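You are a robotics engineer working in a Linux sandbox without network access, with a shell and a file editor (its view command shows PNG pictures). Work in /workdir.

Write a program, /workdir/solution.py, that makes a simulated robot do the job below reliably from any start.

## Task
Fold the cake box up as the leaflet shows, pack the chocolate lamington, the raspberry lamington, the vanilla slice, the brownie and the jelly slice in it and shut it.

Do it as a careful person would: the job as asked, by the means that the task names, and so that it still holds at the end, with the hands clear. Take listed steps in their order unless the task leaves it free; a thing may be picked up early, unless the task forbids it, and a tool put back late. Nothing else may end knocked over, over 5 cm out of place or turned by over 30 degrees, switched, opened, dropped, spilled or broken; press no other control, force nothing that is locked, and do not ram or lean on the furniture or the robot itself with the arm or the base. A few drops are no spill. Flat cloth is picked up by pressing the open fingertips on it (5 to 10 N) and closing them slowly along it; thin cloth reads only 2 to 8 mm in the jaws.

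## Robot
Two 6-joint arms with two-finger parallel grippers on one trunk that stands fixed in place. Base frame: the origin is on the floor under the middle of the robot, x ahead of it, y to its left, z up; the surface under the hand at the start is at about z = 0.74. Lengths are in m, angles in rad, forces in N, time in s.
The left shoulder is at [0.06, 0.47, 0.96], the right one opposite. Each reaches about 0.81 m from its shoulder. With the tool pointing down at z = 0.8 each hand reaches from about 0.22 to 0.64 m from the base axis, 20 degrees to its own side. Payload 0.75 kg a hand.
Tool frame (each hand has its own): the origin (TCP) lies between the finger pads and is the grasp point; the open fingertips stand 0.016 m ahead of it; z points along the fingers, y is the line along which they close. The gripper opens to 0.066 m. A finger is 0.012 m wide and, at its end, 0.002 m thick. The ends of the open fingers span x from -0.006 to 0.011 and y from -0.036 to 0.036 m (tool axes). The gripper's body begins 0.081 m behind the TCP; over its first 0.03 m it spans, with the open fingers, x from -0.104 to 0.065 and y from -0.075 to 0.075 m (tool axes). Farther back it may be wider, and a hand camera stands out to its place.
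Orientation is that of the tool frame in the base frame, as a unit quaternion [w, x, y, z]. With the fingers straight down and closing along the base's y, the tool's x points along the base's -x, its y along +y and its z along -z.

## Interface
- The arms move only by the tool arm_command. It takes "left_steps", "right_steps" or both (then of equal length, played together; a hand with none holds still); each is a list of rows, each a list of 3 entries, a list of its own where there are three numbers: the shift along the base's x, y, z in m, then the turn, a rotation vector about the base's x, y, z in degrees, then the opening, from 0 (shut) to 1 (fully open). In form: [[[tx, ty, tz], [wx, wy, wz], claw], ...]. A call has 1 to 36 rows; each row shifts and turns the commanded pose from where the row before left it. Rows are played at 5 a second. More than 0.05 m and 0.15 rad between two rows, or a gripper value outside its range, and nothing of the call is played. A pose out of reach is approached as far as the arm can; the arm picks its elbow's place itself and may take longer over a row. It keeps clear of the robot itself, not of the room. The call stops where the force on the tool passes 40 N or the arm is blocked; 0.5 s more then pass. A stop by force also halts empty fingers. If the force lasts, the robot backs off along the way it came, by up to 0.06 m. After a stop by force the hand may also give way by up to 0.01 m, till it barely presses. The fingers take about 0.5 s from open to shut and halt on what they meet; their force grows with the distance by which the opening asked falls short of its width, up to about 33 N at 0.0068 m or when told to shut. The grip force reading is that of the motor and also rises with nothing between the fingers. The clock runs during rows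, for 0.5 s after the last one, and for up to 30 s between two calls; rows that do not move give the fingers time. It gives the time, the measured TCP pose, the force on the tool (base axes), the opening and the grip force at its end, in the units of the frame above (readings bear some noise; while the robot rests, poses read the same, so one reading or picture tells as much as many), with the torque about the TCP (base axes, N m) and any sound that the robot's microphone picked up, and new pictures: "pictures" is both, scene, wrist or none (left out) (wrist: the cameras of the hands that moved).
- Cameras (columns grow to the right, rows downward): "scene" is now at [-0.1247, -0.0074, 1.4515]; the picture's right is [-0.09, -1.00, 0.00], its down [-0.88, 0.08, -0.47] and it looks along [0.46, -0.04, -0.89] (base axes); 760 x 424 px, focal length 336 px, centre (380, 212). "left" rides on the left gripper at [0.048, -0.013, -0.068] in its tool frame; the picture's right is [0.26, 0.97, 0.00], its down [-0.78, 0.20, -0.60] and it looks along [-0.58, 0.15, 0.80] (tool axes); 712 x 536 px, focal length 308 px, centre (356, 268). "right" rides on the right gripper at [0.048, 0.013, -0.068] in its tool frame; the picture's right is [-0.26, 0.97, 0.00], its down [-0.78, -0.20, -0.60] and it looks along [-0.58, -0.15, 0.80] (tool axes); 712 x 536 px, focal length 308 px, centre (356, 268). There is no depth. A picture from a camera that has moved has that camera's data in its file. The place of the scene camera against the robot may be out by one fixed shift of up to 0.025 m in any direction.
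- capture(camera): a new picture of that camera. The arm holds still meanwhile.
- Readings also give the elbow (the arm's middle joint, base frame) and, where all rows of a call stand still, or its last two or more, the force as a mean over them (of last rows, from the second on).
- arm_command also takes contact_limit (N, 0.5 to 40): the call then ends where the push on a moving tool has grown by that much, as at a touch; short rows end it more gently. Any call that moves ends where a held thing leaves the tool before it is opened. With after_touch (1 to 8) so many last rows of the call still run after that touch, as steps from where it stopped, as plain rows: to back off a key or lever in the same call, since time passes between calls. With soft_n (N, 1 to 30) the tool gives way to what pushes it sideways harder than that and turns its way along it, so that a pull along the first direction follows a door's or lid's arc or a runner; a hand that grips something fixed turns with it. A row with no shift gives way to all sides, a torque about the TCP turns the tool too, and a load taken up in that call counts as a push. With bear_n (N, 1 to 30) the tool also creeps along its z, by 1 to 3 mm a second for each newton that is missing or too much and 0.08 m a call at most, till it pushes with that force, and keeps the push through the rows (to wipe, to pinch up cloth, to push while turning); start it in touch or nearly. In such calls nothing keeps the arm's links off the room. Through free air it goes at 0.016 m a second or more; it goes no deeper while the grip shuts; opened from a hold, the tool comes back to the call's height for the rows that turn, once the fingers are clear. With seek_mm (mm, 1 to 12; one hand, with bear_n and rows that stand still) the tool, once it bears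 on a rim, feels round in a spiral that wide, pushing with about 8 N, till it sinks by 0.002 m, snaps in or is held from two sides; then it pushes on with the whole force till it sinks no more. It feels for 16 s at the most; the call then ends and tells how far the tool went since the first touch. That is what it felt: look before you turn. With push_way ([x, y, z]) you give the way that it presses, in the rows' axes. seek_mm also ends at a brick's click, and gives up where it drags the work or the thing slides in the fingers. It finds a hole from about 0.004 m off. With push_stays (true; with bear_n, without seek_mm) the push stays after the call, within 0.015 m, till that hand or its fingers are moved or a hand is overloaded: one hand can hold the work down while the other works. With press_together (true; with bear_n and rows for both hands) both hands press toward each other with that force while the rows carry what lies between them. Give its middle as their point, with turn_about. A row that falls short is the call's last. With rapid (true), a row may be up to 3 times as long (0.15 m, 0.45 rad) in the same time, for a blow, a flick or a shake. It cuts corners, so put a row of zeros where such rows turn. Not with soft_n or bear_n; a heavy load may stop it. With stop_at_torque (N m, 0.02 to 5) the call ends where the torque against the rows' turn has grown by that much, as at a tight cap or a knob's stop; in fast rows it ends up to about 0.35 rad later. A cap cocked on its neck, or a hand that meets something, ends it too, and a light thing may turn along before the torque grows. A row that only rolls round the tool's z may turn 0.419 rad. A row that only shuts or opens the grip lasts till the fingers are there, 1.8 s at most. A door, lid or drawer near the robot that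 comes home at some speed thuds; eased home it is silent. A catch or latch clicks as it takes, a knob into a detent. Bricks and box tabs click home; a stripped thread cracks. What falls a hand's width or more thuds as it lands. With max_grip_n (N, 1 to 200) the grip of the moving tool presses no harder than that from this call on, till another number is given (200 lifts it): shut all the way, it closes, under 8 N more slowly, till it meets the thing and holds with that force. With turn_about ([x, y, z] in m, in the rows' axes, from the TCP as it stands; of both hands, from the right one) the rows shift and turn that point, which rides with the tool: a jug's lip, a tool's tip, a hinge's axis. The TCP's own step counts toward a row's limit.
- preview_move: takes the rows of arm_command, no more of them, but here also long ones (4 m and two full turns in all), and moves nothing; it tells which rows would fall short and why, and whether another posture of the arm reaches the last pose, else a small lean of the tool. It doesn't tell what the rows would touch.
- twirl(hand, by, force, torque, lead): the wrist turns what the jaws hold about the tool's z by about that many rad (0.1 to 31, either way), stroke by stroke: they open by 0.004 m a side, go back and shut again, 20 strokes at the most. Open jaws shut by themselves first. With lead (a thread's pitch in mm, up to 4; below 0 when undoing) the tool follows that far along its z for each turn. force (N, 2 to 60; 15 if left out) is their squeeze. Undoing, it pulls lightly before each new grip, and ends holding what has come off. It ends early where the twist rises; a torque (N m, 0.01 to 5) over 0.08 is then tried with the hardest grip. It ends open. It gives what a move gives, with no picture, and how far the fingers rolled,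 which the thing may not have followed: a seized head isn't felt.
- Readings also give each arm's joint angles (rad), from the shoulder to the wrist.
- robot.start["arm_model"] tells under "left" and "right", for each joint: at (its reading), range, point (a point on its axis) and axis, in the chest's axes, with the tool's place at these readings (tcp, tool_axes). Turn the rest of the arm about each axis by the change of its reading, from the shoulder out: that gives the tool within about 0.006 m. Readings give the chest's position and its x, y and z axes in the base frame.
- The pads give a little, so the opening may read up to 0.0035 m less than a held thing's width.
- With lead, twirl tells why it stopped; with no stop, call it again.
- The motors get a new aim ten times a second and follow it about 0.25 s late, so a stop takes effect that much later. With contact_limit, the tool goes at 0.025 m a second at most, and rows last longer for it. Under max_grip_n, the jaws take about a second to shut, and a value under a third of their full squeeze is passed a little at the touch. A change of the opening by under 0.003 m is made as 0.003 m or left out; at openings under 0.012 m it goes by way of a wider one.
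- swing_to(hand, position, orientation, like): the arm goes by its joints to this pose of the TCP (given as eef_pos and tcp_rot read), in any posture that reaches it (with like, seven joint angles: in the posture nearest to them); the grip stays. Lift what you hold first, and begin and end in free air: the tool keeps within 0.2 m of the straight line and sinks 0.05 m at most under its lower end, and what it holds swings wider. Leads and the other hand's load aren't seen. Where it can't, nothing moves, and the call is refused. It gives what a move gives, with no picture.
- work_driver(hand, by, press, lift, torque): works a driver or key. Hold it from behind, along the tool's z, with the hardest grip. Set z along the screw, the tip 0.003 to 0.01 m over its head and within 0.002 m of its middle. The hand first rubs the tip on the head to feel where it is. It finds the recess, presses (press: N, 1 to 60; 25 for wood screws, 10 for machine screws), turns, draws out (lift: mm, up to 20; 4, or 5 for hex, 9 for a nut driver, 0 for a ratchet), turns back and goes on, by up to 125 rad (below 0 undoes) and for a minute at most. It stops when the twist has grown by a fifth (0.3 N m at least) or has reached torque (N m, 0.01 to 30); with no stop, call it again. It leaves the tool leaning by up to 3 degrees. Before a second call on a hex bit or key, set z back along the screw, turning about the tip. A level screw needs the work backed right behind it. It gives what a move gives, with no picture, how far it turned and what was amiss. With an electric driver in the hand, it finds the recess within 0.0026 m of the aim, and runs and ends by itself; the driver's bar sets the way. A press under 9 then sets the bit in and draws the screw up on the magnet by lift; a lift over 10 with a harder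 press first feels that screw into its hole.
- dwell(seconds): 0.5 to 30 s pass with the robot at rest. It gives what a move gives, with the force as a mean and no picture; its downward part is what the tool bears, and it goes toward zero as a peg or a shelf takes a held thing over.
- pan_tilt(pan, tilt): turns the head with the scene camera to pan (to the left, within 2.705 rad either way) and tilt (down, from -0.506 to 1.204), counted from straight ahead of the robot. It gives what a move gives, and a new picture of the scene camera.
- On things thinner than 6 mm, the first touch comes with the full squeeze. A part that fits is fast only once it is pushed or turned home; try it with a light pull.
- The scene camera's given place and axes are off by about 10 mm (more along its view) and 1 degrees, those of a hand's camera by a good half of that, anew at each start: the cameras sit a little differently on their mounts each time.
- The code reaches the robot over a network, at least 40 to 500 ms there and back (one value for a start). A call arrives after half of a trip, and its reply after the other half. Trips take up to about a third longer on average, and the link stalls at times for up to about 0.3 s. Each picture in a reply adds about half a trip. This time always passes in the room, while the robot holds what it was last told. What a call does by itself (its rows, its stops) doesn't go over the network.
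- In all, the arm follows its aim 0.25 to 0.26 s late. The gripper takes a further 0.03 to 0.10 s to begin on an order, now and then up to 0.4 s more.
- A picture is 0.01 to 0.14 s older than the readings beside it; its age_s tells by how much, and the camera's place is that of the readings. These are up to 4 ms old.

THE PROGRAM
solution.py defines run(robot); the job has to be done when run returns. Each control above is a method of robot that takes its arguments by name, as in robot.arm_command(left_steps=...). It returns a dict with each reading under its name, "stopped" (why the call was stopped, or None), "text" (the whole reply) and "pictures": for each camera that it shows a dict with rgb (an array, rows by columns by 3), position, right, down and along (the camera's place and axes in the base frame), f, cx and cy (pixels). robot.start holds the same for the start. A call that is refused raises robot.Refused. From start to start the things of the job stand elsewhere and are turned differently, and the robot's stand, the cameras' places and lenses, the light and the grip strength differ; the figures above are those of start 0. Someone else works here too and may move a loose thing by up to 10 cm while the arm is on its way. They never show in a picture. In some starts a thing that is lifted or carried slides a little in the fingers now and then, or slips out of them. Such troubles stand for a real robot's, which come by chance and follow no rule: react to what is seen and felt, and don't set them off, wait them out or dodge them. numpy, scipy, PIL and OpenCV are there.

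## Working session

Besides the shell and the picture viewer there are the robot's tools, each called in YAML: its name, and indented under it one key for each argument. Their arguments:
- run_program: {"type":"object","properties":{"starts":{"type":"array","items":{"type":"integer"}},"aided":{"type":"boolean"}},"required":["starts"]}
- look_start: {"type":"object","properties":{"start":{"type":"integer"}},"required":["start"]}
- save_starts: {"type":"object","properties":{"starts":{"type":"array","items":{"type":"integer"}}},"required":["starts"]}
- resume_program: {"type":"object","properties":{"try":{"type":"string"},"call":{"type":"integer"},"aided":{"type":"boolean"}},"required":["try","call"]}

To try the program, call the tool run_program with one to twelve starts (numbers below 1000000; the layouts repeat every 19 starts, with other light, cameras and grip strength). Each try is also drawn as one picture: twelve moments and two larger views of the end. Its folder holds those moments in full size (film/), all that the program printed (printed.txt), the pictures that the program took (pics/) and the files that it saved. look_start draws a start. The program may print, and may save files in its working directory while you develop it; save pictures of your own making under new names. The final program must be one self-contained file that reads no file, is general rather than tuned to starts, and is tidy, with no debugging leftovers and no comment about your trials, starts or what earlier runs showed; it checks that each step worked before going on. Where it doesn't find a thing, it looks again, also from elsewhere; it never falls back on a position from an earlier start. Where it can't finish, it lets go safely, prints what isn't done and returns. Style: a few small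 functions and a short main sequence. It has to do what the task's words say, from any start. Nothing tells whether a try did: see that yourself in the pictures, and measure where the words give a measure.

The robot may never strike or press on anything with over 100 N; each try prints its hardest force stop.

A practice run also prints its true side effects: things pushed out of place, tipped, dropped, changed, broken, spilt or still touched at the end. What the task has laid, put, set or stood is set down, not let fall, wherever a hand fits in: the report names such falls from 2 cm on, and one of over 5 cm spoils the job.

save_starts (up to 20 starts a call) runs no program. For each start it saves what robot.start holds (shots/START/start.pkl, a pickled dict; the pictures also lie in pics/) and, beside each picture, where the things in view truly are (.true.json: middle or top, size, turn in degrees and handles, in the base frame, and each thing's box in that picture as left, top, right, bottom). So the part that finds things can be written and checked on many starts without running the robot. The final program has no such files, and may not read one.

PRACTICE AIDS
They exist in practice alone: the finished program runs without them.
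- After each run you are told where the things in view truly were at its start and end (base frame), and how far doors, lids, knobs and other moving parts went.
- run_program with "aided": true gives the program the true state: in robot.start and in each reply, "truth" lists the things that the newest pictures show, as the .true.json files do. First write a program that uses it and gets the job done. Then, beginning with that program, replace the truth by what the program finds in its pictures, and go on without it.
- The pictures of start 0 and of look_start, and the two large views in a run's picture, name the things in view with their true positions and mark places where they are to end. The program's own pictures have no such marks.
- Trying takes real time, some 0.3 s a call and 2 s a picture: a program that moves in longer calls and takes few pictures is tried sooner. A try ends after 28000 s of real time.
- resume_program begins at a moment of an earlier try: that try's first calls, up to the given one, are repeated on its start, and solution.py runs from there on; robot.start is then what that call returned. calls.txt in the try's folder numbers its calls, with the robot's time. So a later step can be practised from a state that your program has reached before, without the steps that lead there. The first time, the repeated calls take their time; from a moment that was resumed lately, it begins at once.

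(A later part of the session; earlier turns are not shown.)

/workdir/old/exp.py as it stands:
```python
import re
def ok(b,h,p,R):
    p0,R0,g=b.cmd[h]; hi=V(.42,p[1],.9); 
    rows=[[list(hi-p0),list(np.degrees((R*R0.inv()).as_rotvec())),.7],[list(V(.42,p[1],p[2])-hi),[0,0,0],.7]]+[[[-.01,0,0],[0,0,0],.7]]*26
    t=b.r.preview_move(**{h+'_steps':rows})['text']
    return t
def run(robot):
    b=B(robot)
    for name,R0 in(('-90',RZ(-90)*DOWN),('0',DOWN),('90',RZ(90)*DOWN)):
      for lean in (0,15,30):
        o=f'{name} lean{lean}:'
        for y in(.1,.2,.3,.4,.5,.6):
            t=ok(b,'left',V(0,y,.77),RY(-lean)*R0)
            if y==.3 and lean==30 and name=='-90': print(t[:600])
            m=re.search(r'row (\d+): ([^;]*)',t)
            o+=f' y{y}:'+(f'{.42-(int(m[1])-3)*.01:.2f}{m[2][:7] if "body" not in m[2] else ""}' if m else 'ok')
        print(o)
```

```bash
cd /workdir; cat c7_cake.py c8_shut.py c9_main.py
```

```text
# ---------------------------------------------------------------- the cakes

BROWN, ROSY = ((.28, -.12, -1.8), (.8, .17, .15)), ((.4, -.5, -.5), (2.5, -.03, .7))
YELLOW, WHITE = ((.05, -.015, .36), (.27, .6, 1)), ((.07, -.25, .1), (.33, -.02, 1))
# thing: size, depth of its coloured part, range of its colour, and its usual colour
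LOOKS = {
    'chocolate lamington': ((44, 44, 28), 25, BROWN, (.41, .04, -.2)),
    'raspberry lamington': ((44, 44, 28), 25, ROSY, (.58, -.26, .3)),
    'vanilla slice': ((36, 54, 27), 2, YELLOW, (.19, .06, .55)),
    'brownie': ((36, 54, 24), 24, BROWN, (.42, .04, -.62)),
    'jelly slice': ((36, 54, 26), 4, ROSY, (1.1, -.2, -.05)),
    'board': ((150, 270, 10), 5, WHITE, (.17, -.09, .45)),
}


def block(name):
    """The corners of a thing's coloured part."""
    size, depth = LOOKS[name][:2]
    return np.array([(x * size[0], y * size[1], size[2] - z) for x in (-.5, .5) for y in (-.5, .5) for z in (0, depth)])


def sightings(picture, camera, name, guess, radius):
    """The patches that could be a cake or the board, standing within radius of the guess and as high: mismatch, outline, place."""
    (colours, usual), corners, found = LOOKS[name][2:], block(name), []
    for outline, free, colour in picture.patches(*colours):
        x, y, _ = picture.on_plane(camera, outline, guess[2, 3] + corners[:, 2].mean()).mean(0)
        place, off = pose(guess[:3, :3], (x, y, guess[2, 3])), norm([x, y] - guess[:2, 3])
        share = cv2.contourArea(outline) / cv2.contourArea(picture.hull(camera, carry(place, corners)))
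        if off < radius and .35 < share < 1.5:
            found.append((norm((colour - usual) * [.5, 1, 1]) + .5 * abs(share - .85) + .1 * off / radius, free, place))
    return sorted(found, key=lambda sighting: sighting[0])


def find(picture, camera, name, guess, radius):
    """The pose of the best of those sightings, or None."""
    for _, free, place in sightings(picture, camera, name, guess, radius):
        return picture.fit_block(camera, free, block(name), place)


SLOTS = {'chocolate lamington': (-33, -38), 'raspberry lamington': (33, -38),
         'vanilla slice': (0, 28), 'brownie': (50, 28), 'jelly slice': (-50, 28)}
# The outline of the fingers and the cameras across the jaws: x and z from the fingertips.
PROFILE = np.linspace([(-110, 0, -98), (-55, 0, -98), (-31, 0, -75), (5, 0, 0), (21, 0, -75), (32, 0, -82), (60, 0, -82)],
                      [(-55, 0, -98), (-31, 0, -75), (-5, 0, 0), (21, 0, -75), (32, 0, -82), (60, 0, -82), (60, 0, -105)], 20).reshape(-1, 3)


def slot(rig, name):
    return rig.box() @ shift(*SLOTS[name], 3)


def cake_grip(spin, lean):
    """The hand's pose against a cake: closing across its width (spin 90 or 270) or its length."""
    return shift(z=12) @ turn(Z, spin) @ turn(Y, -lean) @ DOWN


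def span(name, spin):
    return LOOKS[name][0][spin % 180 == 0]


def off_others(rig, name, points):
    """How far these points are from the other cakes."""
    return min((abs(carry(inv(rig.places[other]), points)) - np.multiply(LOOKS[other][0], (.5, .5, 1))).max(1).min()
               for other in SLOTS if other != name)


def grip_margin(rig, hand, name, T, jaws):
    """By how much a hand can reach this pose from above, and keeps off the box's walls and the other cakes there."""
    P = carry(inv(rig.box()) @ T, PROFILE)
    walls = np.maximum(abs(abs(P[:, :2]).max(1) - 92) - 6, P[:, 2] - 55).min()
    fingers = [(x * (5 + .3 * h), y * (jaws / 2 + 2.4 + .2 * h), -h) for x in (-1, 0, 1) for y in (-1, 1) for h in (0, 8, 16)]
    least = min(walls + 3, off_others(rig, name, carry(T, fingers)) - 2)
    return min(least, rig.margin(hand, [T, shift(z=65) @ T], 0)) if least > 0 else least


def best_carry(rig, name, source, target):
    """How best to take a cake from one place to another: merit (below 0 if it can't be), hand, grip, turn of the cake."""
    options = []
    for hand in OFFSET:
        for lean in (0, 12, 24, 30, 35, -12):
            pick, put = ({spin: grip_margin(rig, hand, name, T @ cake_grip(spin, lean), span(name, spin) + room)
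                          for spin in range(0, 360, 90)} for T, room in ((source, 22), (target, 2)))
            for a in pick:
                for b in put:
                    if span(name, a) == span(name, b):
                        ease = 1 - abs(lean) / 150 - .4 * (span(name, a) > 50) - .02 * (a != b)
                        options.append((min(pick[a], put[b], 5) * ease, hand, (a, lean), b - a))
    return max(options)


def surface(rig, place):
    """This pose, set on what lies under it: the box's floor, the board or the table."""
    on_box, on_board = (abs(carry(inv(T), place[:3, 3])[:2]) for T in (rig.box(), rig.places['board']))
    return shift(z=(3 if (on_box < 92).all() else 10 if (on_board < (75, 135)).all() else 0) - place[2, 3]) @ place


def spot(rig, picture, name, radius):
    """Looks for a cake within radius of where it was. Tells whether it is there."""
    for _ in range(2):
        place = find(picture, rig.camera(picture), name, rig.places[name], radius)
        if place is None:
            return False
        old, step = rig.places[name], 90 if 'lamington' in name else 180
        place = surface(rig, place @ turn(Z, -step * round(gap(old, place)[5] / step)))
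        rig.places[name] = place
        if place[2, 3] == old[2, 3]:
            break
    return True


def pick(rig, hand, name, grip):
    """Takes a cake gently. Tells whether it is in the jaws."""
    width = span(name, grip[0])
    jaws = min(66, width + 16)
    rig.travel(hand, shift(z=65) @ rig.places[name] @ cake_grip(*grip), height=75 if rig.tool(hand)[1, 3] < rig.box()[1, 3] + 80 else None)
    for height in (65, 32):
        before = rig.places[name]
        rig.settle(hand, shift(z=height) @ before @ cake_grip(*grip), 66, 2 if height > 40 else 1)
        if not spot(rig, rig.capture(hand), name, 40) or norm(gap(before, rig.places[name])) > (25 if height > 40 else 8):
            return False
        say('spot', gap(before, rig.places[name])[[0, 1, 5]], end='')
    goal = rig.places[name] @ cake_grip(*grip)
    rig.settle(hand, shift(z=24) @ goal, jaws)
    rig.settle(hand, goal, jaws, 2.5, 1)
    rig.grip(hand, 0, 3)
    say(rig.st(hand), end='')
    if abs(rig.width(hand) + 4 - width) < 6:
        return True
    release(rig, hand, jaws)
    return False


def release(rig, hand, jaws):
    rig.grip(hand, jaws)
    rig.move(hand, (shift(z=65) @ rig.tool(hand), jaws))


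def put(rig, hand, name, target):
    """Carries the cake in the jaws to a place, given against the box, and sets it down. Tells whether it got there."""
    width, grip = rig.width(hand), inv(rig.places[name]) @ rig.tool(hand)
    rig.move(hand, (shift(z=45) @ rig.tool(hand), 0))
    for height in (70, 60, 10, 0):
        if rig.width(hand) < width - 8:
            rig.grip(hand, 66)
            return False
        goal = shift(z=height) @ rig.box() @ target @ grip
        if height > 68:
            rig.travel(hand, goal, 0, 78)
            try:
                rig.look('scene')
                rig.look(hand)
            except Astray:
                target = inv(rig.box()) @ rig.places[name]
                rig.travel(hand, shift(z=height) @ rig.places[name] @ grip, 0, 78)
        else:
            rig.settle(hand, goal, 0, 1.2, 2 if height else 1)
        say(rig.st(hand), end='')
    rig.places[name] = rig.box() @ target
    release(rig, hand, width + 9)
    rig.grip(hand, 66)
    return spot(rig, rig.capture(hand), name, 25)


def find_board(rig, picture):
    """Looks for the board in a scene picture. Tells whether its place is known."""
    board = find(picture, rig.camera(picture), 'board', rig.places.get('board', shift(450, -100)), 330)
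    if board is not None:
        rig.places['board'] = board
    return 'board' in rig.places


def packed(rig, name):
    return name in rig.places and norm(gap(slot(rig, name), rig.places[name])[:2]) < 12


def tell_apart(rig, picture, names):
    """Looks for these cakes all over a picture, each in a patch of its own. Gives the names of those that don't show."""
    guess, known = rig.places['board'] @ shift(z=10), [rig.places[name] for name in SLOTS if name not in names]
    options = [sightings(picture, rig.camera(picture), name, guess, 600)[:3] + [(.7, None, None)] for name in names]

    def mismatch(choice):
        places = known + [place for *_, place in choice if place is not None]
        clashes = sum(norm(gap(a, b)[:2]) < 25 for a, b in combinations(places, 2))
        return 10 * clashes + sum(sighting[0] ** 2 for sighting in choice)

    places = {name: sighting[2] for name, sighting in zip(names, min(product(*options), key=mismatch)) if sighting[2] is not None}
    rig.places.update(places)
    return [name for name in names if name not in places or not spot(rig, picture, name, 20)]


def over(rig, place):
    """A hand, and a pose for it from which its camera has this place in view."""
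    hand = min(OFFSET, key=lambda hand: norm(place[:3, 3] - rig.arms[hand].shoulder))
    way = heading(place[:3, 3] - rig.arms[hand].shoulder)
    return hand, rig.arms[hand].drawn_in(shift(*place[:2, 3], 200) @ turn(Z, way) @ shift(-90) @ DOWN)


def survey(rig):
    """Finds the board and the cakes that are not packed: from the head, else from above the board or the box."""
    rig.park('left')
    rig.park('right')
    picture = rig.look('scene')
    find_board(rig, picture)
    rig.views = rig.views[:1] + [picture]
    missing = tell_apart(rig, picture, [name for name in SLOTS if not packed(rig, name)])
    for place in (rig.places['board'], rig.box()):
        if missing:
            hand, view = over(rig, place)
            rig.travel(hand, view)
            missing = tell_apart(rig, rig.capture(hand), missing)
            rig.park(hand)
    if missing:
        raise Failed(f'the {missing[0]} is not to be seen')


def halfway(rig, name):
    """A free place on the board from which the other hand can take a cake on."""
    places = [rig.places['board'] @ shift(x, y, 10) for x in range(-44, 45, 22) for y in range(-102, 103, 17)]
    free = [T for T in places if off_others(rig, name, T[None, :3, 3]) > 36]
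    free.sort(key=lambda T: norm((T[:3, 3] - rig.arms['left'].shoulder)[:2]))
    return max(free[:8:2], key=lambda T: min(best_carry(rig, name, *leg)[0] for leg in ((rig.places[name], T), (T, slot(rig, name)))))


def pack(rig, name):
    """Takes a cake to its place in the box with the hand that reaches both; else to a place in between."""
    target = slot(rig, name)
    merit, hand, grip, spin = best_carry(rig, name, rig.places[name], target)
    if merit <= 0:
        target = halfway(rig, name)
        merit, hand, grip, spin = best_carry(rig, name, rig.places[name], target)
    say('pack', name, hand, grip, spin, f'{merit:.1f}', target[:3, 3], end=' ')
    rig.park('left' if hand == 'right' else 'right')
    if hand not in rig.mount:
        rig.travel(hand, rig.box() @ shift(0, -170, 110) @ turn(Z, 75) @ turn(Y, -10) @ DOWN, height=110)
        rig.look(hand)
    if not (pick(rig, hand, name, grip) and put(rig, hand, name, inv(rig.box()) @ target @ turn(Z, spin))):
        rig.places[name] = rig.places['board'] @ shift(z=10)
        survey(rig)


# ---------------------------------------------------------------- shutting the lid

LID = ('back wall', 'lid', 'lid flap')


def abreast(rig, point, lean):
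    """Pose of the right hand in front of the box, with the upper corners of both fingertips side by side at this point."""
    return rig.box() @ shift(*point) @ turn(Z, 90) @ turn(Y, -lean) @ DOWN @ shift(4.8)


def on_lid(rig, panel, y, off, *angles):
    """A point on the outside of the lid or its flap, with the back wall, the lid and the flap at these angles."""
    frames = rig.bent(dict(zip(LID, angles)))
    return carry(inv(rig.box()) @ frames[panel], (0, y, -1.5 - off))


def astride(rig, wall, lid, y, off=0.):
    """Waypoint with one left fingertip on the lid's back and, once that is low enough, the other behind the back wall."""
    tip = on_lid(rig, 'lid', y, off, wall, lid)
    reach = np.array([0, 98, 40]) - tip
    lean, jaws = min(38, -heading(reach[1:]) % 360), min(66, norm(reach))
    return rig.box() @ shift(*tip) @ turn(X, -lean) @ shift(y=jaws / 2 + 1) @ DOWN, jaws


def sweep(rig):
    """The lid's way. The fingertip slides toward the hinge as it pushes, so that its friction holds the box down."""
    wall, lid = rig.angle('back wall'), rig.angle('lid')
    return [(wall, lid, 324), (max(wall, 55), lid + 2, 314), (86, max(lid + 4, 10), 290), (90, max(lid + 8, 25), 250), (90, 46, 212), (90, 64, 207)]


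def lower_lid(rig, lean):
    """Swings the lid most of the way down with the left hand, while the right keeps the box from sliding."""
    rig.park('left')
    rig.travel('right', abreast(rig, (0, -150, 100), lean), height=100)
    rig.look('right')
    rig.settle('right', abreast(rig, (0, -110, 42), lean), 66, 2)
    rig.move('right', (abreast(rig, (0, -99, 42), lean), 66))
    say('stop', lean, rig.st('right'), end='')
    rig.travel('left', *astride(rig, *sweep(rig)[0][:2], 375, 30))
    rig.look('left')
    way = sweep(rig)
    rig.settle('left', *astride(rig, *way[0][:2], 340, 22), 2)
    for a, b in zip(way, way[1:]):
        if b == way[-1]:
            rig.move('right', (abreast(rig, (0, -140, 70), lean), 66))
        rig.move('left', *[astride(rig, *angles) for angles in np.linspace(a, b, 5)], mm=12)
        say(rig.st('left'), end='')


def tuck_flap(rig, lean):
    """The right fingertips bend the flap in and lead it down inside the front wall, while the left hand lowers the lid."""
    rig.move('right', (abreast(rig, (0, -150, 115), lean), 66), mm=20)
    rig.expect('back wall', 89, 2)
    rig.expect('lid', 64, 5)
    rig.disturbed(5, 1.5)
    rig.look('scene')
    rig.look('right')
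    rest, ahead = rig.angle('lid flap'), rig.box()[:3, 1]
    lag = np.clip(90 + 64 - rig.angle('back wall') - rig.angle('lid'), -6, 6)

    def both(lid, flap, along, off=0.):
        push = ahead * 2.2 * max(0, flap - rest) / along * (not off)
        goals = {'right': (abreast(rig, on_lid(rig, 'lid flap', 333 + along, off, 90, lid, flap), lean), 66, push),
                 'left': (*astride(rig, 90, lid + lag, 207), -push - 4 * Z)}
        rig.play({hand: rig.as_read(hand, [goal]) for hand, goal in goals.items()}, mm=5)
        errors = {hand: gap(rig.tool(hand), goal[0]) for hand, goal in goals.items()}
        for hand in errors:
            rig.trim[hand][:3] += .5 * errors[hand][:3]
        say(' [', *errors['left'][:3].round(), *errors['right'][:3].round(), rig.st('right')[2:], end='')

    for state in ((65, rest, 27, 25), (66, rest, 27, 8), (66, rest + 4, 27), (66, 88, 27), (67, 100, 27), (68, 106, 27), (71, 107, 27),
                  (74, 107, 26), (77, 105, 24), (80, 102, 21), (82, 99, 17), (82, 96, 17, 12)):
        both(*state)
    rig.move('right', (abreast(rig, (0, -115, 80), lean), 66), (abreast(rig, (0, -170, 125), lean), 66))
    say('let', rig.st('right'), end='')
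    rig.move('left', (*astride(rig, 90, 88 + lag, 207), -4 * Z - 2 * ahead))
    say(rig.st('left'), end='')
    rig.wait(30)
    rig.move('left', *[(nudge(rig.tool('left'), np.r_[back * ahead + up * Z, 0, 0, 0]), 66) for back, up in ((20, 40), (110, 110))])
    say(rig.st('left'), end='')


def press_lid(rig, lean):
    """Presses a lid whose flap is in home, and keeps it there till its crease has eased."""
    rig.park('left')
    rig.travel('right', abreast(rig, (0, -62, 110), lean))
    rig.settle('right', abreast(rig, (0, -62, 100), lean), 66, 2)
    rig.move('right', (abreast(rig, (0, -62, 59), lean), 66, -5 * Z), mm=5)
    say(rig.st('right'), end='')
    rig.wait(30)
    rig.move('right', *[(abreast(rig, point, lean), 66) for point in ((0, -62, 75), (0, -170, 125))])
    say(rig.st('right'), end='')


def opening(rig):
    return 180 - rig.angle('back wall') - rig.angle('lid')


def shut(rig, lean):
    if opening(rig) > 14:
        lower_lid(rig, lean)
        tuck_flap(rig, lean)
    else:
        press_lid(rig, lean)
    outcomes = (89, 89, 85), (89, 81, 80), (88, 68, 68), (70, 55, 68), (50, 40, 68)
    rig.judge(*[dict(zip(LID, angles)) for angles in outcomes], hand='right')


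def shutting(rig):
    """What the two hands have to reach to shut the lid."""
    left = [astride(rig, *angles)[0] for angles in sweep(rig)[::2] + [(90, 88, 207)]]
    return ('left', {0: left}), ('right', {lean: [abreast(rig, (0, y, 85), lean) for y in (-150, -55)] for lean in (45, 55)})


def stretch(rig):
    """A cost for places of the box: how far the hands must stretch to take each cake straight to its slot."""
    def cost(place):
        far = [min(max(norm((p - arm.shoulder)[:2]) for p in (rig.places[name][:3, 3], carry(place, (*xy, 0))))
                   for arm in rig.arms.values()) for name, xy in SLOTS.items()]
        return np.clip(np.subtract(far, 640) / 15, 0, 5).sum() + max(0, 335 - place[0, 3]) / 3
    return cost


# ---------------------------------------------------------------- the job

def locate(rig):
    """Finds the box and the cakes with the hands out of the way, turning the head if they don't show."""
    rig.park('right')
    rig.park('left')
    for pan in (None, .2, -.2, 0.):
        if pan is not None:
            rig.now.update(rig.robot.pan_tilt(pan=pan, tilt=1.05))
        picture = rig.capture('scene')
        rig.search(picture)
        rig.note(picture)
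        if rig.agreement(picture) > .75 and find_board(rig, picture):
            rig.views = rig.views[:1] + [picture]
            return inspect(rig)
    raise Failed('the box or the board is not to be seen')


def ensure(rig, what, done, action, *arguments, tries=4):
    """Repeats an action till its result is seen."""
    astray = False
    for left in range(tries, -1, -1):
        try:
            if astray:
                locate(rig)
            astray = False
            if done():
                return
            if left:
                say('\nSTEP', action.__name__, arguments, rig.spy.n)
                action(rig, *arguments)
        except Astray:
            say('ASTRAY')
            astray = True
    raise Failed(what)


def bend(rig, crease, least, action, *arguments):
    ensure(rig, f'the {crease} is not folded', lambda: rig.angle(crease) >= least, action, *arguments)


def fold_sides(rig):
    for side in ('right side', 'left side'):
        bend(rig, side, 68, put_up_side, side)


def fold_front(rig):
    for ear in ('right front ear', 'left front ear'):
        bend(rig, ear, 70, fold_ear, ear)
    bend(rig, 'front wall', 40, tip_over, 'front wall', 87, 25)
    for side in ('right side', 'left side'):
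        if rig.angle(side) < 79:
            bend(rig, side, 76, square, side)
    bend(rig, 'wall top', 25, crease_top)
    ensure(rig, 'the front wall is not locked', lambda: rig.firm, lock_front)


def fold_back(rig):
    for ear in ('right back ear', 'left back ear'):
        bend(rig, ear, 72, fold_ear, ear)
    bend(rig, 'back wall', 18, tip_over, 'back wall', 84, 0)
    for flap, least in (('right lid wing', 84), ('lid flap', 52), ('left lid wing', 84)):
        bend(rig, flap, least, fold_flap, flap)


def begin(rig):
    rig.x[BOX][:2] = 420, 250
    rig.views = [rig.capture('scene')]
    ensure(rig, 'the box is not to be seen', lambda: 'left' in rig.mount, locate)


def make_ready(rig):
    survey(rig)
    rig.lean = arrange(rig, stretch(rig), *shutting(rig))[1]


def fill(rig):
    ensure(rig, 'the cakes are not to be seen', lambda: rig.lean, make_ready)
    for name in SLOTS:
        ensure(rig, f'the {name} is not packed', lambda: packed(rig, name), pack, name, tries=6)


def close(rig):
    ensure(rig, 'the lid is not shut', lambda: opening(rig) < 4, shut, rig.lean)
    rig.park('right')
    rig.park('left')
```

```bash
cd /workdir; cat dev.py exp.py mk.py ed.py stp.py stq.py sv.py r.sh lk.py v6.py; nproc; free -g; df -h /workdir | tail -1
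```

```text
# ================================================================ development only
import pickle, base64, time
np.set_printoptions(precision=1, suppress=True, linewidth=200)
SHORT = dict(zip(CREASES, 'RS LS RFE LFE RBE LBE FW WT IW BW LID FL RW LW'.split()))
KEEP = ('x', 'P', 'aim', 'trim', 'going', 'jaws', 'mount', 'places', 'firm', 'lean')


class Spy:
    def __init__(s, robot, n0, T):
        s.r, s.n, s.T, s.start, s.Refused, s.log, s.rig = robot, n0, T, robot.start, robot.Refused, {}, None
        s.take(robot.start)

    def take(s, r):
        for t in r.get('truth', []): s.T[t['name']] = t

    def __getattr__(s, name):
        def call(**k):
            if s.rig: s.rig.snap()
            r = getattr(s.r, name)(**k); s.n += 1; s.take(r)
            for l in r['text'].split('\n'):
                if l.strip() and not l.startswith(('taken', 'time_s', 'left_', 'right_', 'chest', 'head pan', 'left joints allow', 'right joints allow', 'stops so far', 'picture')):
                    say(f'  [{s.n}] ' + l.replace('hand out of reach, approached as far as the arm can', 'OOR')[:120])
            return r
        return call


class Dev(Rig):
    def __init__(s, robot):
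        st = pickle.loads(base64.b64decode(RESUME)) if RESUME else None
        spy = Spy(robot, st['n'] if st else 0, st['T'] if st else {})
        s.looks = []; s.seen = {}
        if st:
            spy.start = {**st['now'], **robot.start, 'arm_model': st['now']['arm_model'], 'chest position': st['now']['chest position']}
        super().__init__(spy); spy.rig = s; s.spy = spy
        if st:
            s.__dict__.update(st['state']); s.__dict__.pop('ceiling', 0)
            for n, data in st.get('views', {}).items():
                p = Picture({**data, 'rgb': cv2.imdecode(data['rgb'], 1)}); p.name = 'scene'; p.n = n; s.views.append(p); s.seen[n] = data

    def snap(s):
        extra = {k: v for k, v in s.__dict__.items() if k in KEEP or k in getattr(Rig, 'MORE', ())}
        now = {k: v for k, v in s.now.items() if k not in ('pictures', 'truth', 'text')}
        now.update({k: s.spy.start[k] for k in ('arm_model', 'chest position')})
        s.spy.log[s.spy.n] = pickle.dumps(dict(n=s.spy.n, T=s.spy.T, now=now, state=extra, vn=[getattr(p, 'n', None) for p in s.views]))

    def play(s, *a, **k):
        s.snap(); keep = s.spy.rig; s.spy.rig = None
        try: return super().play(*a, **k)
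        finally: s.spy.rig = keep

    def truth(s):
        T = s.spy.T
        if 'cake box' not in T: return np.r_[s.x[BOX][:3], s.x[BOX][5]], s.x[ANGLES]
        b = T['cake box']
        return np.r_[1000 * (np.array(b['centre']) - [0, 0, .7415]), b['yaw']], np.array([T.get('cake box ' + c, {'now': 0})['now'] for c in CREASES])

    def A(s):
        a, last = s.truth()[1], getattr(s, 'shown', np.zeros(14)); new = abs(a - last) > 1.5; s.shown = np.where(new, a, last)
        return ' '.join(f'{SHORT[c]}={v:.0f}' for c, v, n in zip(CREASES, a, new) if n)

    def st(s, hand, F=None, k=0):
        F = s.box() if F is None else F; p = carry(inv(F) @ s.tool(hand), [0, k * s.width(hand) / 2, 0]); f = F[:3, :3].T @ s.force(hand)
        b = s.truth()[0]; d = carry(inv(s.box()), b[:3])
        return (f' [{s.spy.n}]({p[0]:.0f},{p[1]:.0f},{p[2]:.0f} w{s.width(hand):.0f} g{s.squeeze(hand):.0f} F{f[0]:.0f},{f[1]:.0f},{f[2]:.0f}'
                f' b{d[0]:.0f},{d[1]:.0f},{b[2]:.0f} y{b[3] - s.x[BOX][5]:.0f} {s.A()})')

    def capture(s, camera):
        p = super().capture(camera); p.n = s.spy.n
        if camera == 'scene': s.seen[p.n] = p.data = {**s.now['pictures'][camera], 'rgb': cv2.imencode('.jpg', s.now['pictures'][camera]['rgb'], [1, 95])[1]}
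        s.looks.append(dict(n=s.spy.n, camera=camera, x=s.x.copy(), P=s.P.copy(), mount=dict(s.mount), now={k: v for k, v in s.now.items() if k not in ('text', 'truth')}, T=dict(s.spy.T)))
        s.looks[-1]['now']['pictures'] = {camera: {k: v for k, v in s.now['pictures'][camera].items() if k != 'rgb'}}
        return p

    def note(s, *pictures):
        b, a = s.truth(); d = carry(inv(s.box()), b[:3]); e = s.x[ANGLES]
        say(f' <{s.spy.n}', *[f'{p.name[0]}{s.agreement(p):.2f}' for p in pictures], f'b{d[0]:.0f},{d[1]:.0f} y{b[3] - s.x[BOX][5]:.0f}',
            *[f'{SHORT[c]}={t:.0f}~{v:.0f}' for c, t, v in zip(CREASES, a, e) if abs(t - v) > 3.5 or len(pictures) > 1 and max(abs(t), abs(v)) > 3.5 and c not in s.firm], end='>')
        for p in pictures:
            im = np.ascontiguousarray(np.clip(p.rgb[..., ::-1], 0, 255).astype(np.uint8))
            _, _, uv, _, inner = p.edge_points(s.camera(p), s.frames())
            for u, i in zip(uv, inner): cv2.circle(im, tuple(np.round(u).astype(int)), int(p.near), (255, 0, 0) if i else (255, 0, 255), -1)
            cv2.imwrite(f'see_{p.n:03d}_{p.name}.jpg', im)

    def done(s):
        s.snap(); pickle.dump({n: s.seen[n] for n in {k for b in s.spy.log.values() for k in pickle.loads(b)['vn']} if n in s.seen}, open('views.pkl', 'wb')); pickle.dump(s.spy.log, open('states.pkl', 'wb')); pickle.dump((s.spy.start['arm_model'], s.looks), open('looks.pkl', 'wb'))


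LEVEL, LOG = 1, None
def say(*a, level=1, **k):
    if level <= LEVEL: print(*a, **k, file=LOG, flush=True)


def run(robot):
    global LOG
    LOG = open('log.txt', 'w')
    rig = Dev(robot); t0 = time.time(); print(time.strftime('%X'))
    try: trial(rig)
    except Failed as e: print('FAILED', e)
    finally: rig.done(); rig.shown = np.zeros(14); print(rig.A(), 'real', round(time.time() - t0), 'cpu', round(time.process_time()), 'calls', rig.spy.n)


def cakes(rig):
    b = rig.truth()[0]; B = inv(shift(*b[:3]) @ turn(Z, b[3]))
    for n in SLOTS:
        t = rig.spy.T.get(n)
        if t: say('\n   ', n[:5], carry(B, 1000 * (np.array(t['centre']) - [0, 0, .74])), round(t['yaw'] - b[3]), 'est err', rig.places[n][:2, 3] - 1000 * np.array(t['centre'][:2]), end='')
    say()

def trial(rig):
    if not RESUME: begin(rig)
    if not rig.firm: fold_sides(rig); fold_front(rig)
    if not rig.lean: fold_back(rig)
    fill(rig); cakes(rig); close(rig); print('DONE')
# usage: mk.py [run start call]   builds solution.py for experiments (optionally with the state of an earlier try)
import sys,glob,pickle,base64,os
st=''
if len(sys.argv)>3:
    d=f'runs/{int(sys.argv[1]):03d}_start{sys.argv[2]}'; S=pickle.loads(pickle.load(open(d+'/states.pkl','rb'))[int(sys.argv[3])])
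    if os.path.exists(d+'/views.pkl'): V=pickle.load(open(d+'/views.pkl','rb')); S['views']={n:V[n] for n in S['vn']}
    st=base64.b64encode(pickle.dumps(S)).decode(); print(d)
s=''.join(open(f).read() for f in sorted(glob.glob('c[0-9]_*.py')))
open('solution.py','w').write(s+f'\nRESUME={st!r}\n'+open('dev.py').read()+open('exp.py').read())
import solution

def sub(f,a,b,n=1):
    s=open(f).read(); assert s.count(a)>=1,(f,a); open(f,'w').write(s.replace(a,b) if n==0 else s.replace(a,b,n))
def cut(f,a,b,new):
    s=open(f).read(); i=s.index(a); j=s.index(b,i) if b else len(s); open(f,'w').write(s[:i]+new+s[j:])
# usage: stp.py run start [pattern [nth]] : list of steps, or the log of a step
import sys,re
d=f'runs/{int(sys.argv[1]):03d}_start{sys.argv[2]}'; s=open(d+'/log.txt').read().split('STEP ')[1:]
if len(sys.argv)==3: print(' | '.join(re.sub(r"[()',]|right |left |fold_|put_up_",lambda m:{'right ':'R','left ':'L'}.get(m.group(),''),p.split('\n')[0]).replace('  ',' ') for p in s))
else:
    P=[p for p in s if re.search(sys.argv[3],p.split('\n')[0])]
    if len(sys.argv)>4: P=[P[int(i)] for i in sys.argv[4].split(',')]
    for p in P:
        p=re.sub(r'\((row \d+): (the arm )?','(',p); p=re.sub(r' +',' ',p.replace(' )',')').replace('\n',' ¦')); print(p[:int(sys.argv[5]) if len(sys.argv)>5 else 9999])
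import pickle,sys,numpy as np
np.set_printoptions(precision=0,suppress=True,linewidth=200)
S=pickle.load(open(f'runs/{int(sys.argv[1]):03d}_start{sys.argv[2]}/states.pkl','rb')); h=sys.argv[3]
for n in map(int,sys.argv[4:]):
    s=pickle.loads(S[n]); print(n,np.degrees(s['now'][h+'_joint angles']),1000*np.array(s['now'][h+'_eef_pos'])-[0,0,740])
print(np.degrees(s['now']['arm_model'][h]['range']).T)
# usage: sv.py run start n... : montage of overlays
import cv2,sys,glob,numpy as np
d=f'runs/{int(sys.argv[1]):03d}_start{sys.argv[2]}/'; a=[]
for n in sys.argv[3:]:
    f=glob.glob(d+f'see_{int(n):03d}_*')[0]; i=cv2.imread(f)
    if 'scene' in f: i=i[20:420,0:530]
    i=cv2.resize(i,(600,452)); cv2.putText(i,n,(5,25),0,.8,(0,255,255),2); a.append(i)
if len(a)%2: a.append(a[0]*0)
cv2.imwrite('a.png',np.vstack([np.hstack(a[i:i+2]) for i in range(0,len(a),2)]))
# usage: r.sh run start [filter] [width]
d=runs/$(printf %03d $1)_start$2; cat $d/log.txt $d/printed.txt | sh f.sh "${3:-XX}" | cut -c1-${4:-170}
import glob,pickle,sys
exec(open('v0.py').read()); RESUME=''; exec(open('dev.py').read())
START=pickle.load(open('shots/10/start.pkl','rb'))
_L={}
def looks(run,st):
    if (run,st) not in _L:
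        d=f'runs/{run:03d}_start{st}/'; am,L=pickle.load(open(d+'looks.pkl','rb'))
        fs=sorted([f for f in glob.glob(d+'pics/*.png') if '/000_' not in f],key=lambda f:int(f.split('/')[-1].split('_')[0])); i=0
        for l in L:
            pos=np.array(l['now']['pictures'][l['camera']]['position'])
            while i<len(fs) and not(fs[i].endswith(l['camera']+'.png') and norm(np.array(json.load(open(fs[i][:-3]+'json'))['position'])-pos)<1e-3): i+=1
            l['file']=fs[i] if i<len(fs) else None; i+=1
        _L[run,st]=am,L,pickle.load(open(d+'states.pkl','rb'))
    return _L[run,st]
def load(run,st,n):
    am,L,S=looks(run,st); l=[l for l in L if l['n']==n][0]; s=pickle.loads(S[n-1])['state']
    class R: start={**START,**l['now'],'arm_model':am,'chest position':pickle.loads(S[n-1])['now']['chest position']}
    rig=Rig(R); rig.x,rig.P,rig.mount,rig.places,rig.firm=l['x'].copy(),l['P'].copy(),l['mount'],s['places'],s['firm']
    raw=cv2.imread(l['file'])[...,::-1]; p=Picture({**l['now']['pictures'][l['camera']],'rgb':raw}); p.name=l['camera']; p.raw=raw; rig.T=l['T']
    a=np.array([l['T'].get('cake box '+c,{'now':0})['now'] for c in CREASES]); b=l['T']['cake box']
    return rig,p,a,np.r_[1000*np.array(b['centre'][:2]),b['yaw']]
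def sheet(ims,cols,sc=1.,out='a.png'):
    ims=[cv2.resize(i,None,fx=sc,fy=sc,interpolation=cv2.INTER_AREA) for i in ims]
    H=max(i.shape[0] for i in ims);W=max(i.shape[1] for i in ims)
    ims=[cv2.copyMakeBorder(i,0,H-i.shape[0],0,W-i.shape[1],0) for i in ims]; ims+=[ims[0]*0]*(-len(ims)%cols)
    cv2.imwrite(out,np.vstack([np.hstack(ims[i:i+cols]) for i in range(0,len(ims),cols)]))
def draw(rig,p,x=None,label=''):
    im=np.ascontiguousarray(p.raw[...,::-1]); x=rig.x if x is None else x
    if p.name=='scene': im=cv2.resize(im,None,fx=2,fy=2,interpolation=cv2.INTER_CUBIC)
    _,P,uv,n,inner=p.edge_points(rig.camera(p,x),rig.frames(x))
    for u,i in zip(uv,inner): cv2.circle(im,tuple(np.round((u*2+.5) if p.name=='scene' else u).astype(int)),1 if p.name=='scene' else 2,(255,0,0) if i else (255,0,255),-1)
    if p.name!='scene': im=im[::-1,::-1].copy()
    else: im=im[150:686,250:962].copy()
    cv2.putText(im,label,(4,22),0,.7,(0,255,255),2); return im
exec(open('lk.py').read())
import re
ims=[]
for st in map(int,sys.argv[2:]):
    run=int(sys.argv[1]); log=open(f'runs/{run:03d}_start{st}/log.txt').read()
    steps=[(int(n),nm) for nm,n in re.findall(r"STEP pack \('(.*?)',\) (\d+)",log)]; end=int((re.findall(r'STEP shut.* (\d+)',log) or [9999])[0])
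    for l in looks(run,st)[1]:
        n=l['n']
        if n<=steps[0][0] or n>end or l['camera']=='scene' or glob.glob(f'runs/{run:03d}_start{st}/see_{n:03d}*'): continue
        name=[nm for k,nm in steps if k<n][-1]; rig,p,a,b=load(run,st,n); old=rig.places[name]
        ok=spot(rig,p,name,40); t=1000*np.array(rig.T[name]['centre'][:2]); e=rig.places[name][:2,3]-t-(rig.box()[:2,3]-b[:2])
        if not ok or norm(e)>7:
            cam=rig.camera(p); sh=[]
            for o,f,c in p.patches(*LOOKS[name][2]):
                x,y,_=p.on_plane(cam,o,old[2,3]+15).mean(0)
                if norm([x,y]-t)<50: sh.append(round(cv2.contourArea(o)/cv2.contourArea(p.hull(cam,carry(old,block(name)))),2))
            print(st,n,name[:5],ok,e.round(),'guess off',(old[:2,3]-t).round(),sh)
            im=np.ascontiguousarray(p.raw[...,::-1]); cv2.drawContours(im,[o[:,None] for o,_,_ in p.patches(*LOOKS[name][2])],-1,(255,255,0),2); cv2.putText(im,f'{st} {n} {name[:5]}',(4,30),0,1,(0,255,255),2); ims.append(im)
sheet(ims[:12],4,.45)
2
               total        used        free      shared  buff/cache   available
Mem:               3           0           3           0           0           3
Swap:              0           0           0
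/dev/vda        252G  3.5G   78G   5% /
```

```bash
cd /workdir; mkdir -p old/ctx13a; cp c[0-9]_*.py dev.py exp.py old/ctx13a/; grep -h "OOR\|stop" runs/060_*/log.txt | grep -o "\[[0-9]*\] [a-z].*" | sed 's/^\[[0-9]*\] //' | sed 's/[0-9.]\+/N/g' | sort | uniq -c | sort -rn | head -20; grep -h "OOR" runs/060_*/log.txt | head -3 | cut -c1-400; ls runs/060_start1 | head -20; grep -h -m2 "out of reach" runs/060_start13/calls.txt | cut -c1-600
```

```text
     17 stopped in row N (left hand): the force on the tool passed its limit at N N (the readings are from after the stop); the
      8 stopped in row N (left hand): the held thing left the tool; the commanded pose is now the measured one
      5 left OOR: row N (row N: the arm can't take that pose from this posture; short by N m and N rad)
      5 left OOR: row N (row N: joint N at its end (N is at the shoulder); short by N m and N rad)
      1 stopped in row N (left hand): the force on the tool passed its limit at N N (the readings are from after the stop); th
 [69](59,-5,-2 w63 g8 F2,5,25 b0,0,0 y1 ) [70](48,-5,33 w61 g7 F-1,4,23 b0,0,0 y1 RFE=37)  [71] left OOR: row 1 (row 1: the arm can't take that pose from this posture; short by 0.0 m and 0.07 rad)
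 [157](59,-7,-2 w64 g6 F3,7,24 b1,-1,0 y1 ) [158](48,-7,33 w61 g8 F-1,4,26 b1,-1,0 y1 RFE=44)  [159] left OOR: row 1 (row 1: the arm can't take that pose from this posture; short by 0.0 m and 0.07 rad)
 <93 s0.99 l0.97 b7,2 y-1 RS=27~26 RFE=10~9> <95 s0.98 b8,2 y-1> <96 l0.94 b6,2 y-1>fold d23  [102](41,0,-1 w55 g0 F9,-0,-3 b6,2,0 y-1 ) [103](33,-0,11 w18 g33 F-12,0,20 b4,1,-1 y-1 RS=40) [104](-21,-1,22 w3 g33 F2,0,4 b5,0,1 y-2 RS=139 RFE=-3 RBE=-4)  [106] left OOR: row 6 (row 6: the arm can't take that pose from this posture; short by 0.003 m and 0.052 rad)
calls.txt
film
film.png
log.txt
looks.pkl
pics
printed.txt
see_004_scene.jpg
see_006_left.jpg
see_008_scene.jpg
see_009_left.jpg
see_019_scene.jpg
see_020_left.jpg
see_022_scene.jpg
see_023_left.jpg
see_034_scene.jpg
see_035_left.jpg
see_037_scene.jpg
see_038_left.jpg
see_050_scene.jpg
```

```bash
cd /workdir; for s in 1 3 5 10 13 15 17 18; do echo "== $s: $(python3 stp.py 60 $s)"; tail -n 2 runs/060_start$s/printed.txt | cut -c1-200; done
```

```text
== 1: locate 1 | side Rside 6 | side Rside 93 | side Rside 181 | side Rside 245 | side Lside 293 | ear Rfront ear 369 | ear Lfront ear 387 | tip_over front wall 87 25 404 | tip_over front wall 87 25 435 | crease_top 457 | lock_front 476 | ear Rback ear 509 | ear Lback ear 526 | tip_over back wall 84 0 543 | flap Rlid wing 562 | flap lid flap 607 | flap Llid wing 629 | make_ready 669 | pack chocolate lamington 685 | pack raspberry lamington 717 | pack raspberry lamington 728 | pack vanilla slice 758 | pack vanilla slice 791 | pack brownie 801 | pack brownie 831 | pack jelly slice 863 | pack jelly slice 895 | shut 45 901 | shut 45 913 | shut 45 926 | shut 45 940
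FAILED the lid is not shut
RS=88 LS=88 RFE=90 LFE=90 RBE=84 LBE=87 FW=90 WT=79 IW=100 BW=22 LID=-2 FL=65 RW=99 LW=101 real 2316 cpu 89 calls 953
== 3: locate 1 | side Rside 6 | side Lside 111 | ear Rfront ear 186 | ear Lfront ear 204 | tip_over front wall 87 25 223 | crease_top 259 | lock_front 280 | lock_front 320 | lock_front 358 | lock_front 386
FAILED the front wall is not locked
RS=82 LS=82 RFE=80 LFE=80 FW=18 WT=43 IW=56 real 1095 cpu 28 calls 417
== 5: locate 1 | side Rside 6 | side Lside 137 | ear Rfront ear 232 | ear Rfront ear 263 | ear Rfront ear 279 | ear Rfront ear 295
FAILED the right front ear is not folded
RS=57 LS=85 RFE=2 LBE=-2 real 868 cpu 22 calls 313
== 10: locate 1 | side Rside 6 | side Lside 108 | ear Rfront ear 174 | ear Lfront ear 206 | tip_over front wall 87 25 224 | square Rside 246 | crease_top 258 | lock_front 276 | ear Rback ear 311 | ear Lback ear 328 | tip_over back wall 84 0 345 | flap Rlid wing 380 | flap lid flap 426 | flap Llid wing 445 | make_ready 487 | pack chocolate lamington 501 | pack chocolate lamington 539 | pack chocolate lamington 547
FAILED the chocolate lamington is not to be seen
RS=90 LS=91 RFE=90 LFE=90 RBE=86 LBE=86 FW=90 WT=77 IW=102 BW=23 FL=65 RW=100 LW=101 real 1697 cpu 47 calls 560
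== 13: locate 1 | side Rside 6 | side Lside 110
FAILED the way of the left hand is blocked
RS=86 RFE=-2 RBE=-6 real 311 cpu 14 calls 113
== 15: locate 1 | side Rside 6 | side Lside 111 | ear Rfront ear 185 | ear Lfront ear 217 | tip_over front wall 87 25 234 | square Rside 256 | crease_top 268 | lock_front 289 | ear Rback ear 322 | ear Lback ear 340 | tip_over back wall 84 0 358 | flap Rlid wing 384 | flap lid flap 416 | flap Llid wing 438 | make_ready 481 | pack chocolate lamington 496 | pack raspberry lamington 528 | pack vanilla slice 561 | pack brownie 588 | pack jelly slice 618 | shut 55 650 | shut 55 663 | shut 55 676 | shut 55 713
FAILED the box or the board is not to be seen
RS=91 LS=91 RFE=90 LFE=90 RBE=130 LBE=129 FW=90 WT=79 IW=100 BW=35 LID=106 FL=57 RW=136 LW=137 real 1988 cpu 44 calls 740
== 17: locate 1 | side Rside 6 | side Lside 111 | side Lside 164 | ear Rfront ear 195 | ear Lfront ear 228 | tip_over front wall 87 25 245 | crease_top 266 | lock_front 287 | lock_front 326 | lock_front 364 | lock_front 394
FAILED the front wall is not locked
RS=82 LS=83 RFE=74 LFE=81 RBE=-9 LBE=-2 FW=28 WT=53 IW=26 real 1248 cpu 25 calls 431
== 18: locate 1 | side Rside 6 | side Rside 95 | side Lside 162 | ear Rfront ear 247 | ear Lfront ear 281 | tip_over front wall 87 25 298 | square Rside 319 | crease_top 331 | lock_front 352 | lock_front 391 | lock_front 424 | lock_front 451
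FAILED the front wall is not locked
RS=83 LS=84 RFE=78 LFE=80 LBE=-2 FW=26 WT=54 IW=36 real 1255 cpu 37 calls 478
```

```bash
cd /workdir; python3 stq.py 60 13 left 102 103 104 106 107 108 110 113; python3 stp.py 60 13 side 0 | cut -c1-2500; python3 stp.py 60 13 side 1; python3 stq.py 60 5 left 130 131 132 133 134; python3 stp.py 60 5 side 0 | cut -c1-3000
```

```text
102 [ 19.  46.   0.  78.  -3.  66. -88.] [506. 325.  20.]
103 [ 19.  47.   0.  74.  -3.  69. -88.] [516. 321.  29.]
104 [ 21.  34.   0. 141.  -1. -54. -91.] [447. 321.  33.]
106 [  20.   23.    0.  127.   23.   -2. -116.] [465. 328.  44.]
107 [  20.   23.    0.  127.   25.   -2. -118.] [465. 328.  45.]
108 [  20.   17.    0.  130.   37.   -1. -129.] [456. 330.  71.]
110 [  20.   17.    0.  130.   37.   -1. -129.] [456. 330.  71.]
113 [  20.   14.    0.  131.   47.   -1. -139.] [456. 330.  89.]
[[-175. -104.    0.    2. -175. -105. -175.]
 [ 175.   70.    0.  178.  175.  126.  175.]]
put_up_side ('right side',) 6 ¦arrange [423.5 326.4] -> [385. 360.] 32 ['right front ear', 0] 10 ¦ <8 s0.98 b7,-2 y-1> <9 l0.96 b6,3 y-1> [16](-1,2,1 w66 g0 F5,-1,17 b6,3,-1 y-1) [17](-49,23,1 w66 g0 F6,-3,6 b-13,19,-1 y-1) [18](-50,24,1 w66 g0 F-1,-6,16 b-13,19,-1 y-1) [19](-50,24,1 w66 g0 F-8,-8,23 b-13,19,-1 y-1) <21 s0.97 b5,3 y-1> <22 l0.96 b5,2 y-1>arranged [ 25.2 -15.9 -0. 0. -0. -46.1] ¦ <24 s0.98 b5,3 y-1> <25 l0.95 b5,3 y-1> [31](-1,-0,1 w66 g0 F5,0,18 b5,3,-1 y-1) [32](-31,4,2 w66 g0 F5,-3,9 b-19,8,-1 y-1) [33](-31,5,1 w66 g0 F-3,-4,19 b-19,9,-1 y-1) [34](-30,5,2 w66 g0 F-8,-6,22 b-19,9,-1 y-1) <36 s0.98 b5,2 y-1> <37 l0.96 b5,2 y-1>arranged [ 3.4 -3.7 -0. 0. -0. -45.9] ¦ <39 s0.98 b5,2 y-1> <40 l0.97 b5,2 y-1> [46](-1,0,0 w66 g0 F7,0,18 b5,2,-1 y-1) [47](-12,0,1 w66 g0 F-2,-1,16 b-1,2,-1 y-1) [48](-12,-0,1 w66 g0 F-17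,-1,34 b-1,2,-1 y-1) [49](-6,1,1 w66 g0 F-18,-1,34 b5,3,-1 y-1) <51 s0.98 b5,2 y-0> <52 l0.97 b5,2 y-0>arranged [ 3.6 -2.8 -0. 0. -0. -45.6] ¦ <54 s0.98 b5,2 y-0> <55 l0.96 b6,1 y-0> <60 l0.93 b6,1 y-0>pinch [67](61,-6,-1 w65 g0 F-2,2,24 b6,1,0 y-0) L3.5 T-0.74 n 0 [68](61,-6,-2 w65 g0 F-1,6,26 b6,1,0 y-0) L2.4 T-0.03 ¦ [69](61,-6,-1 w64 g6 F-1,4,26 b6,0,0 y-1) [70](50,-5,33 w58 g4 F-1,5,21 b6,0,0 y-1 RFE=34)judge 369:11 352:9 352:15 ¦ <74 s0.99 l0.95 b7,0 y-1 RFE=12~11> <76 s0.98 b6,-0 y-1> <77 l0.94 b6,1 y-1>edge [85](28,-127,3 w66 g0 F5,-1,-4 b6,1,0 y-1 RFE=12) [86](28,-127,3 w46 g23 F4,-2,-0 b7,1,0 y-1) [87](18,-128,31 w46 g23 F1,-1,3 b6,-3,4 y1 RS=52 LS=2 RFE=14) [89](30,-126,23 w46 g22 F-4,2,2 b17,7,5 y-3 RS=27 RFE=9)judge 280:26,9 259:21,10 227:13,11 274:35,8 ¦ <93 s0.99 l0.97 b7,2 y-1 RS=27~26 RFE=10~9> <95 s0.98 b8,2 y-1> <96 l0.94 b6,2 y-1>fold d23 [102](41,0,-1 w55 g0 F9,-0,-3 b6,2,0 y-1) [103](33,-0,11 w18 g33 F-12,0,20 b4,1,-1 y-1 RS=40) [104](-21,-1,22 w3 g33 F2,0,4 b5,0,1 y-2 RS=139 RFE=-3 RBE=-4) [106] left OOR: row 6 (can't take that pose from this posture; short by 0.003 m and 0.052 rad) ¦ [106](-13,1,28 w2 g33 F-2,-1,-2 b6,3,1 y-2 RS=119 RBE=-6) [108] left OOR: row 3 (joint 6 at its end (1 is at the shoulder); short by 0.016 m and 0.017 rad) ¦judge 231:85 221:81 188:49 178:15 ¦ <110 s0.98 l0.93 b5,2 y-1 RS=86~85 RFE=-2~9 RBE=-6~0> ¦
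put_up_side ('left side',) 110 ¦arrange [393.4 365.2] -> [430. 360.] 16 ['left front ear', 0] 3 ¦ [111] left OOR: row 1 (joint 6 at its end (1 is at the shoulder); short by 0.027 m and 0.0 rad) ¦ [112] left OOR: row 1 (joint 6 at its end (1 is at the shoulder); short by 0.022 m and 0.0 rad) ¦ [113] left OOR: row 1 (joint 6 at its end (1 is at the shoulder); short by 0.019 m and 0.0 rad) ¦
130 [ 30.  47.   0.  73.   2.  73. -86.] [467. 230.  33.]
131 [ 34.  22.   0. 125. -69.   8. -13.] [426. 252.  49.]
132 [ 34.  22.   0. 126. -69.   8. -12.] [425. 252.  50.]
133 [ 35.  22.   0. 126. -80.   8.  -2.] [426. 251.  52.]
134 [ 35.  22.   0. 126. -84.   8.   2.] [426. 250.  52.]
[[-175. -104.    0.    2. -175. -105. -175.]
 [ 175.   70.    0.  178.  175.  126.  175.]]
put_up_side ('right side',) 6 ¦arrange [465.3 293.5] -> [355. 270.] 8 ['right front ear', 0] 10 ¦ <8 s0.98 b-7,9 y2> <9 l0.95 b-6,6 y2> [17](-0,0,3 w66 g0 F4,1,20 b-6,6,-1 y2) [18](-100,-48,3 w66 g0 F7,-0,2 b-84,-32,-1 y-3) [19](-101,-48,3 w65 g0 F-6,7,19 b-84,-32,-1 y-3) [20](-98,-52,3 w65 g0 F-5,7,15 b-82,-35,-1 y-3) <22 s0.96 b-5,4 y1> <23 l0.98 b-6,3 y1>arranged [ 26.7 9.2 0. -0. 0. -28. ] ¦ <25 s0.96 b-6,3 y1> <26 l0.96 b-7,2 y1> [33](-2,0,1 w66 g0 F3,-0,18 b-7,2,-1 y1) [34](-25,-12,2 w66 g0 F7,1,4 b-23,-5,-1 y2) [35](-25,-13,2 w65 g0 F-9,7,21 b-23,-5,-1 y2) [36](-24,-15,2 w65 g0 F-8,9,23 b-21,-6,-1 y1) <38 s0.96 b-7,3 y1> <39 l0.97 b-7,3 y1>arranged [ 11.6 5.1 0. -0. 0. -27.9] ¦ <41 s0.97 b-7,2 y1> <42 l0.96 b-7,4 y1> [49](1,0,1 w66 g0 F2,-0,22 b-7,4,-1 y1) [50](-7,-8,1 w66 g0 F5,-1,8 b-7,4,-1 y1) [51](-7,-7,1 w66 g0 F6,-1,18 b-7,4,-1 y1) [52](-7,-7,1 w65 g0 F7,-2,17 b-7,4,-1 y1) <54 s0.97 b-7,4 y1> <55 l0.94 b-7,4 y1>arranged [ 11.3 4.2 0. -0. 0. -27.9] ¦ <57 s0.97 b-7,3 y1> <58 l0.96 b-8,5 y1> <63 l0.91 b-7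,5 y1>pinch [69](62,-4,-1 w65 g0 F-1,2,29 b-7,5,0 y1) L3.7 T-0.86 n 1 [71](62,-4,-1 w65 g0 F1,3,28 b-7,5,0 y1) L2.3 T-0.02 ¦ [72](61,-4,-1 w64 g5 F0,3,28 b-7,4,0 y1) [73](21,-3,15 w22 g0 F-6,3,16 b-7,1,0 y1)judge 232:3 237:-0 187:15 ¦ <77 s0.98 l0.96 b-8,5 y2> <79 s0.97 b-8,5 y2> <80 l0.96 b-8,5 y2> <85 l0.91 b-8,5 y2>pinch [92](63,-6,-1 w65 g0 F-1,1,29 b-8,5,0 y2) L4.1 T-0.84 n 2 [95](63,-6,-1 w65 g0 F1,5,26 b-8,5,0 y2) L2.3 T0.06 ¦ [96](59,-6,-1 w61 g4 F0,2,25 b-8,4,0 y2) [97](49,-4,34 w60 g5 F-3,-3,25 b-8,4,0 y2 RFE=35)judge 228:11 238:7 235:13 ¦ <101 s0.98 l0.95 b-8,5 y1 RFE=12~7> <103 s0.98 b-8,4 y1 RFE=12~7> <104 l0.96 b-8,5 y1>edge [111](27,-129,3 w66 g0 F-2,1,0 b-8,5,0 y1 RFE=12) [112](28,-130,3 w46 g23 F2,-2,1 b-8,5,0 y1) [113](17,-133,30 w46 g24 F2,-1,3 b-14,0,2 y3 RS=51) [115](27,-133,21 w46 g23 F-5,3,1 b-5,4,3 y0 RS=26 RFE=8)judge 163:25,6 142:20,7 154:15,7 162:35,3 ¦ <119 s0.97 l0.96 b-8,4 y1 RS=26~25 RFE=9~6> <121 s0.98 b-7,5 y1> <122 l0.94 b-7,5 y2>fold d22 [129](41,0,-1 w55 g0 F10,-2,-4 b-8,6,0 y2) [130](33,-2,11 w17 g30 F-9,2,14 b-14,6,-1 y1 RS=34 RFE=9) [131] left OOR: row 21 (can't take that pose from this posture; short by 0.004 m and 0.035 rad) ¦ [131](-11,-1,34 w2 g30 F5,-0,-3 b-7,2,1 y2 RS=118 FW=-4) [133] left OOR: row 1 (can't take that pose from this posture; short by 0.007 m and 0.105 rad) ¦ [133](-12,-2,36 w2 g30 F3,-1,-2 b-6,2,2 y1)judge 182:74 179:71 177:68 62:22 ¦ <137 s0.97 l0.99 b-8,4 y0 RS=70~74 RFE=9~8> ¦
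```

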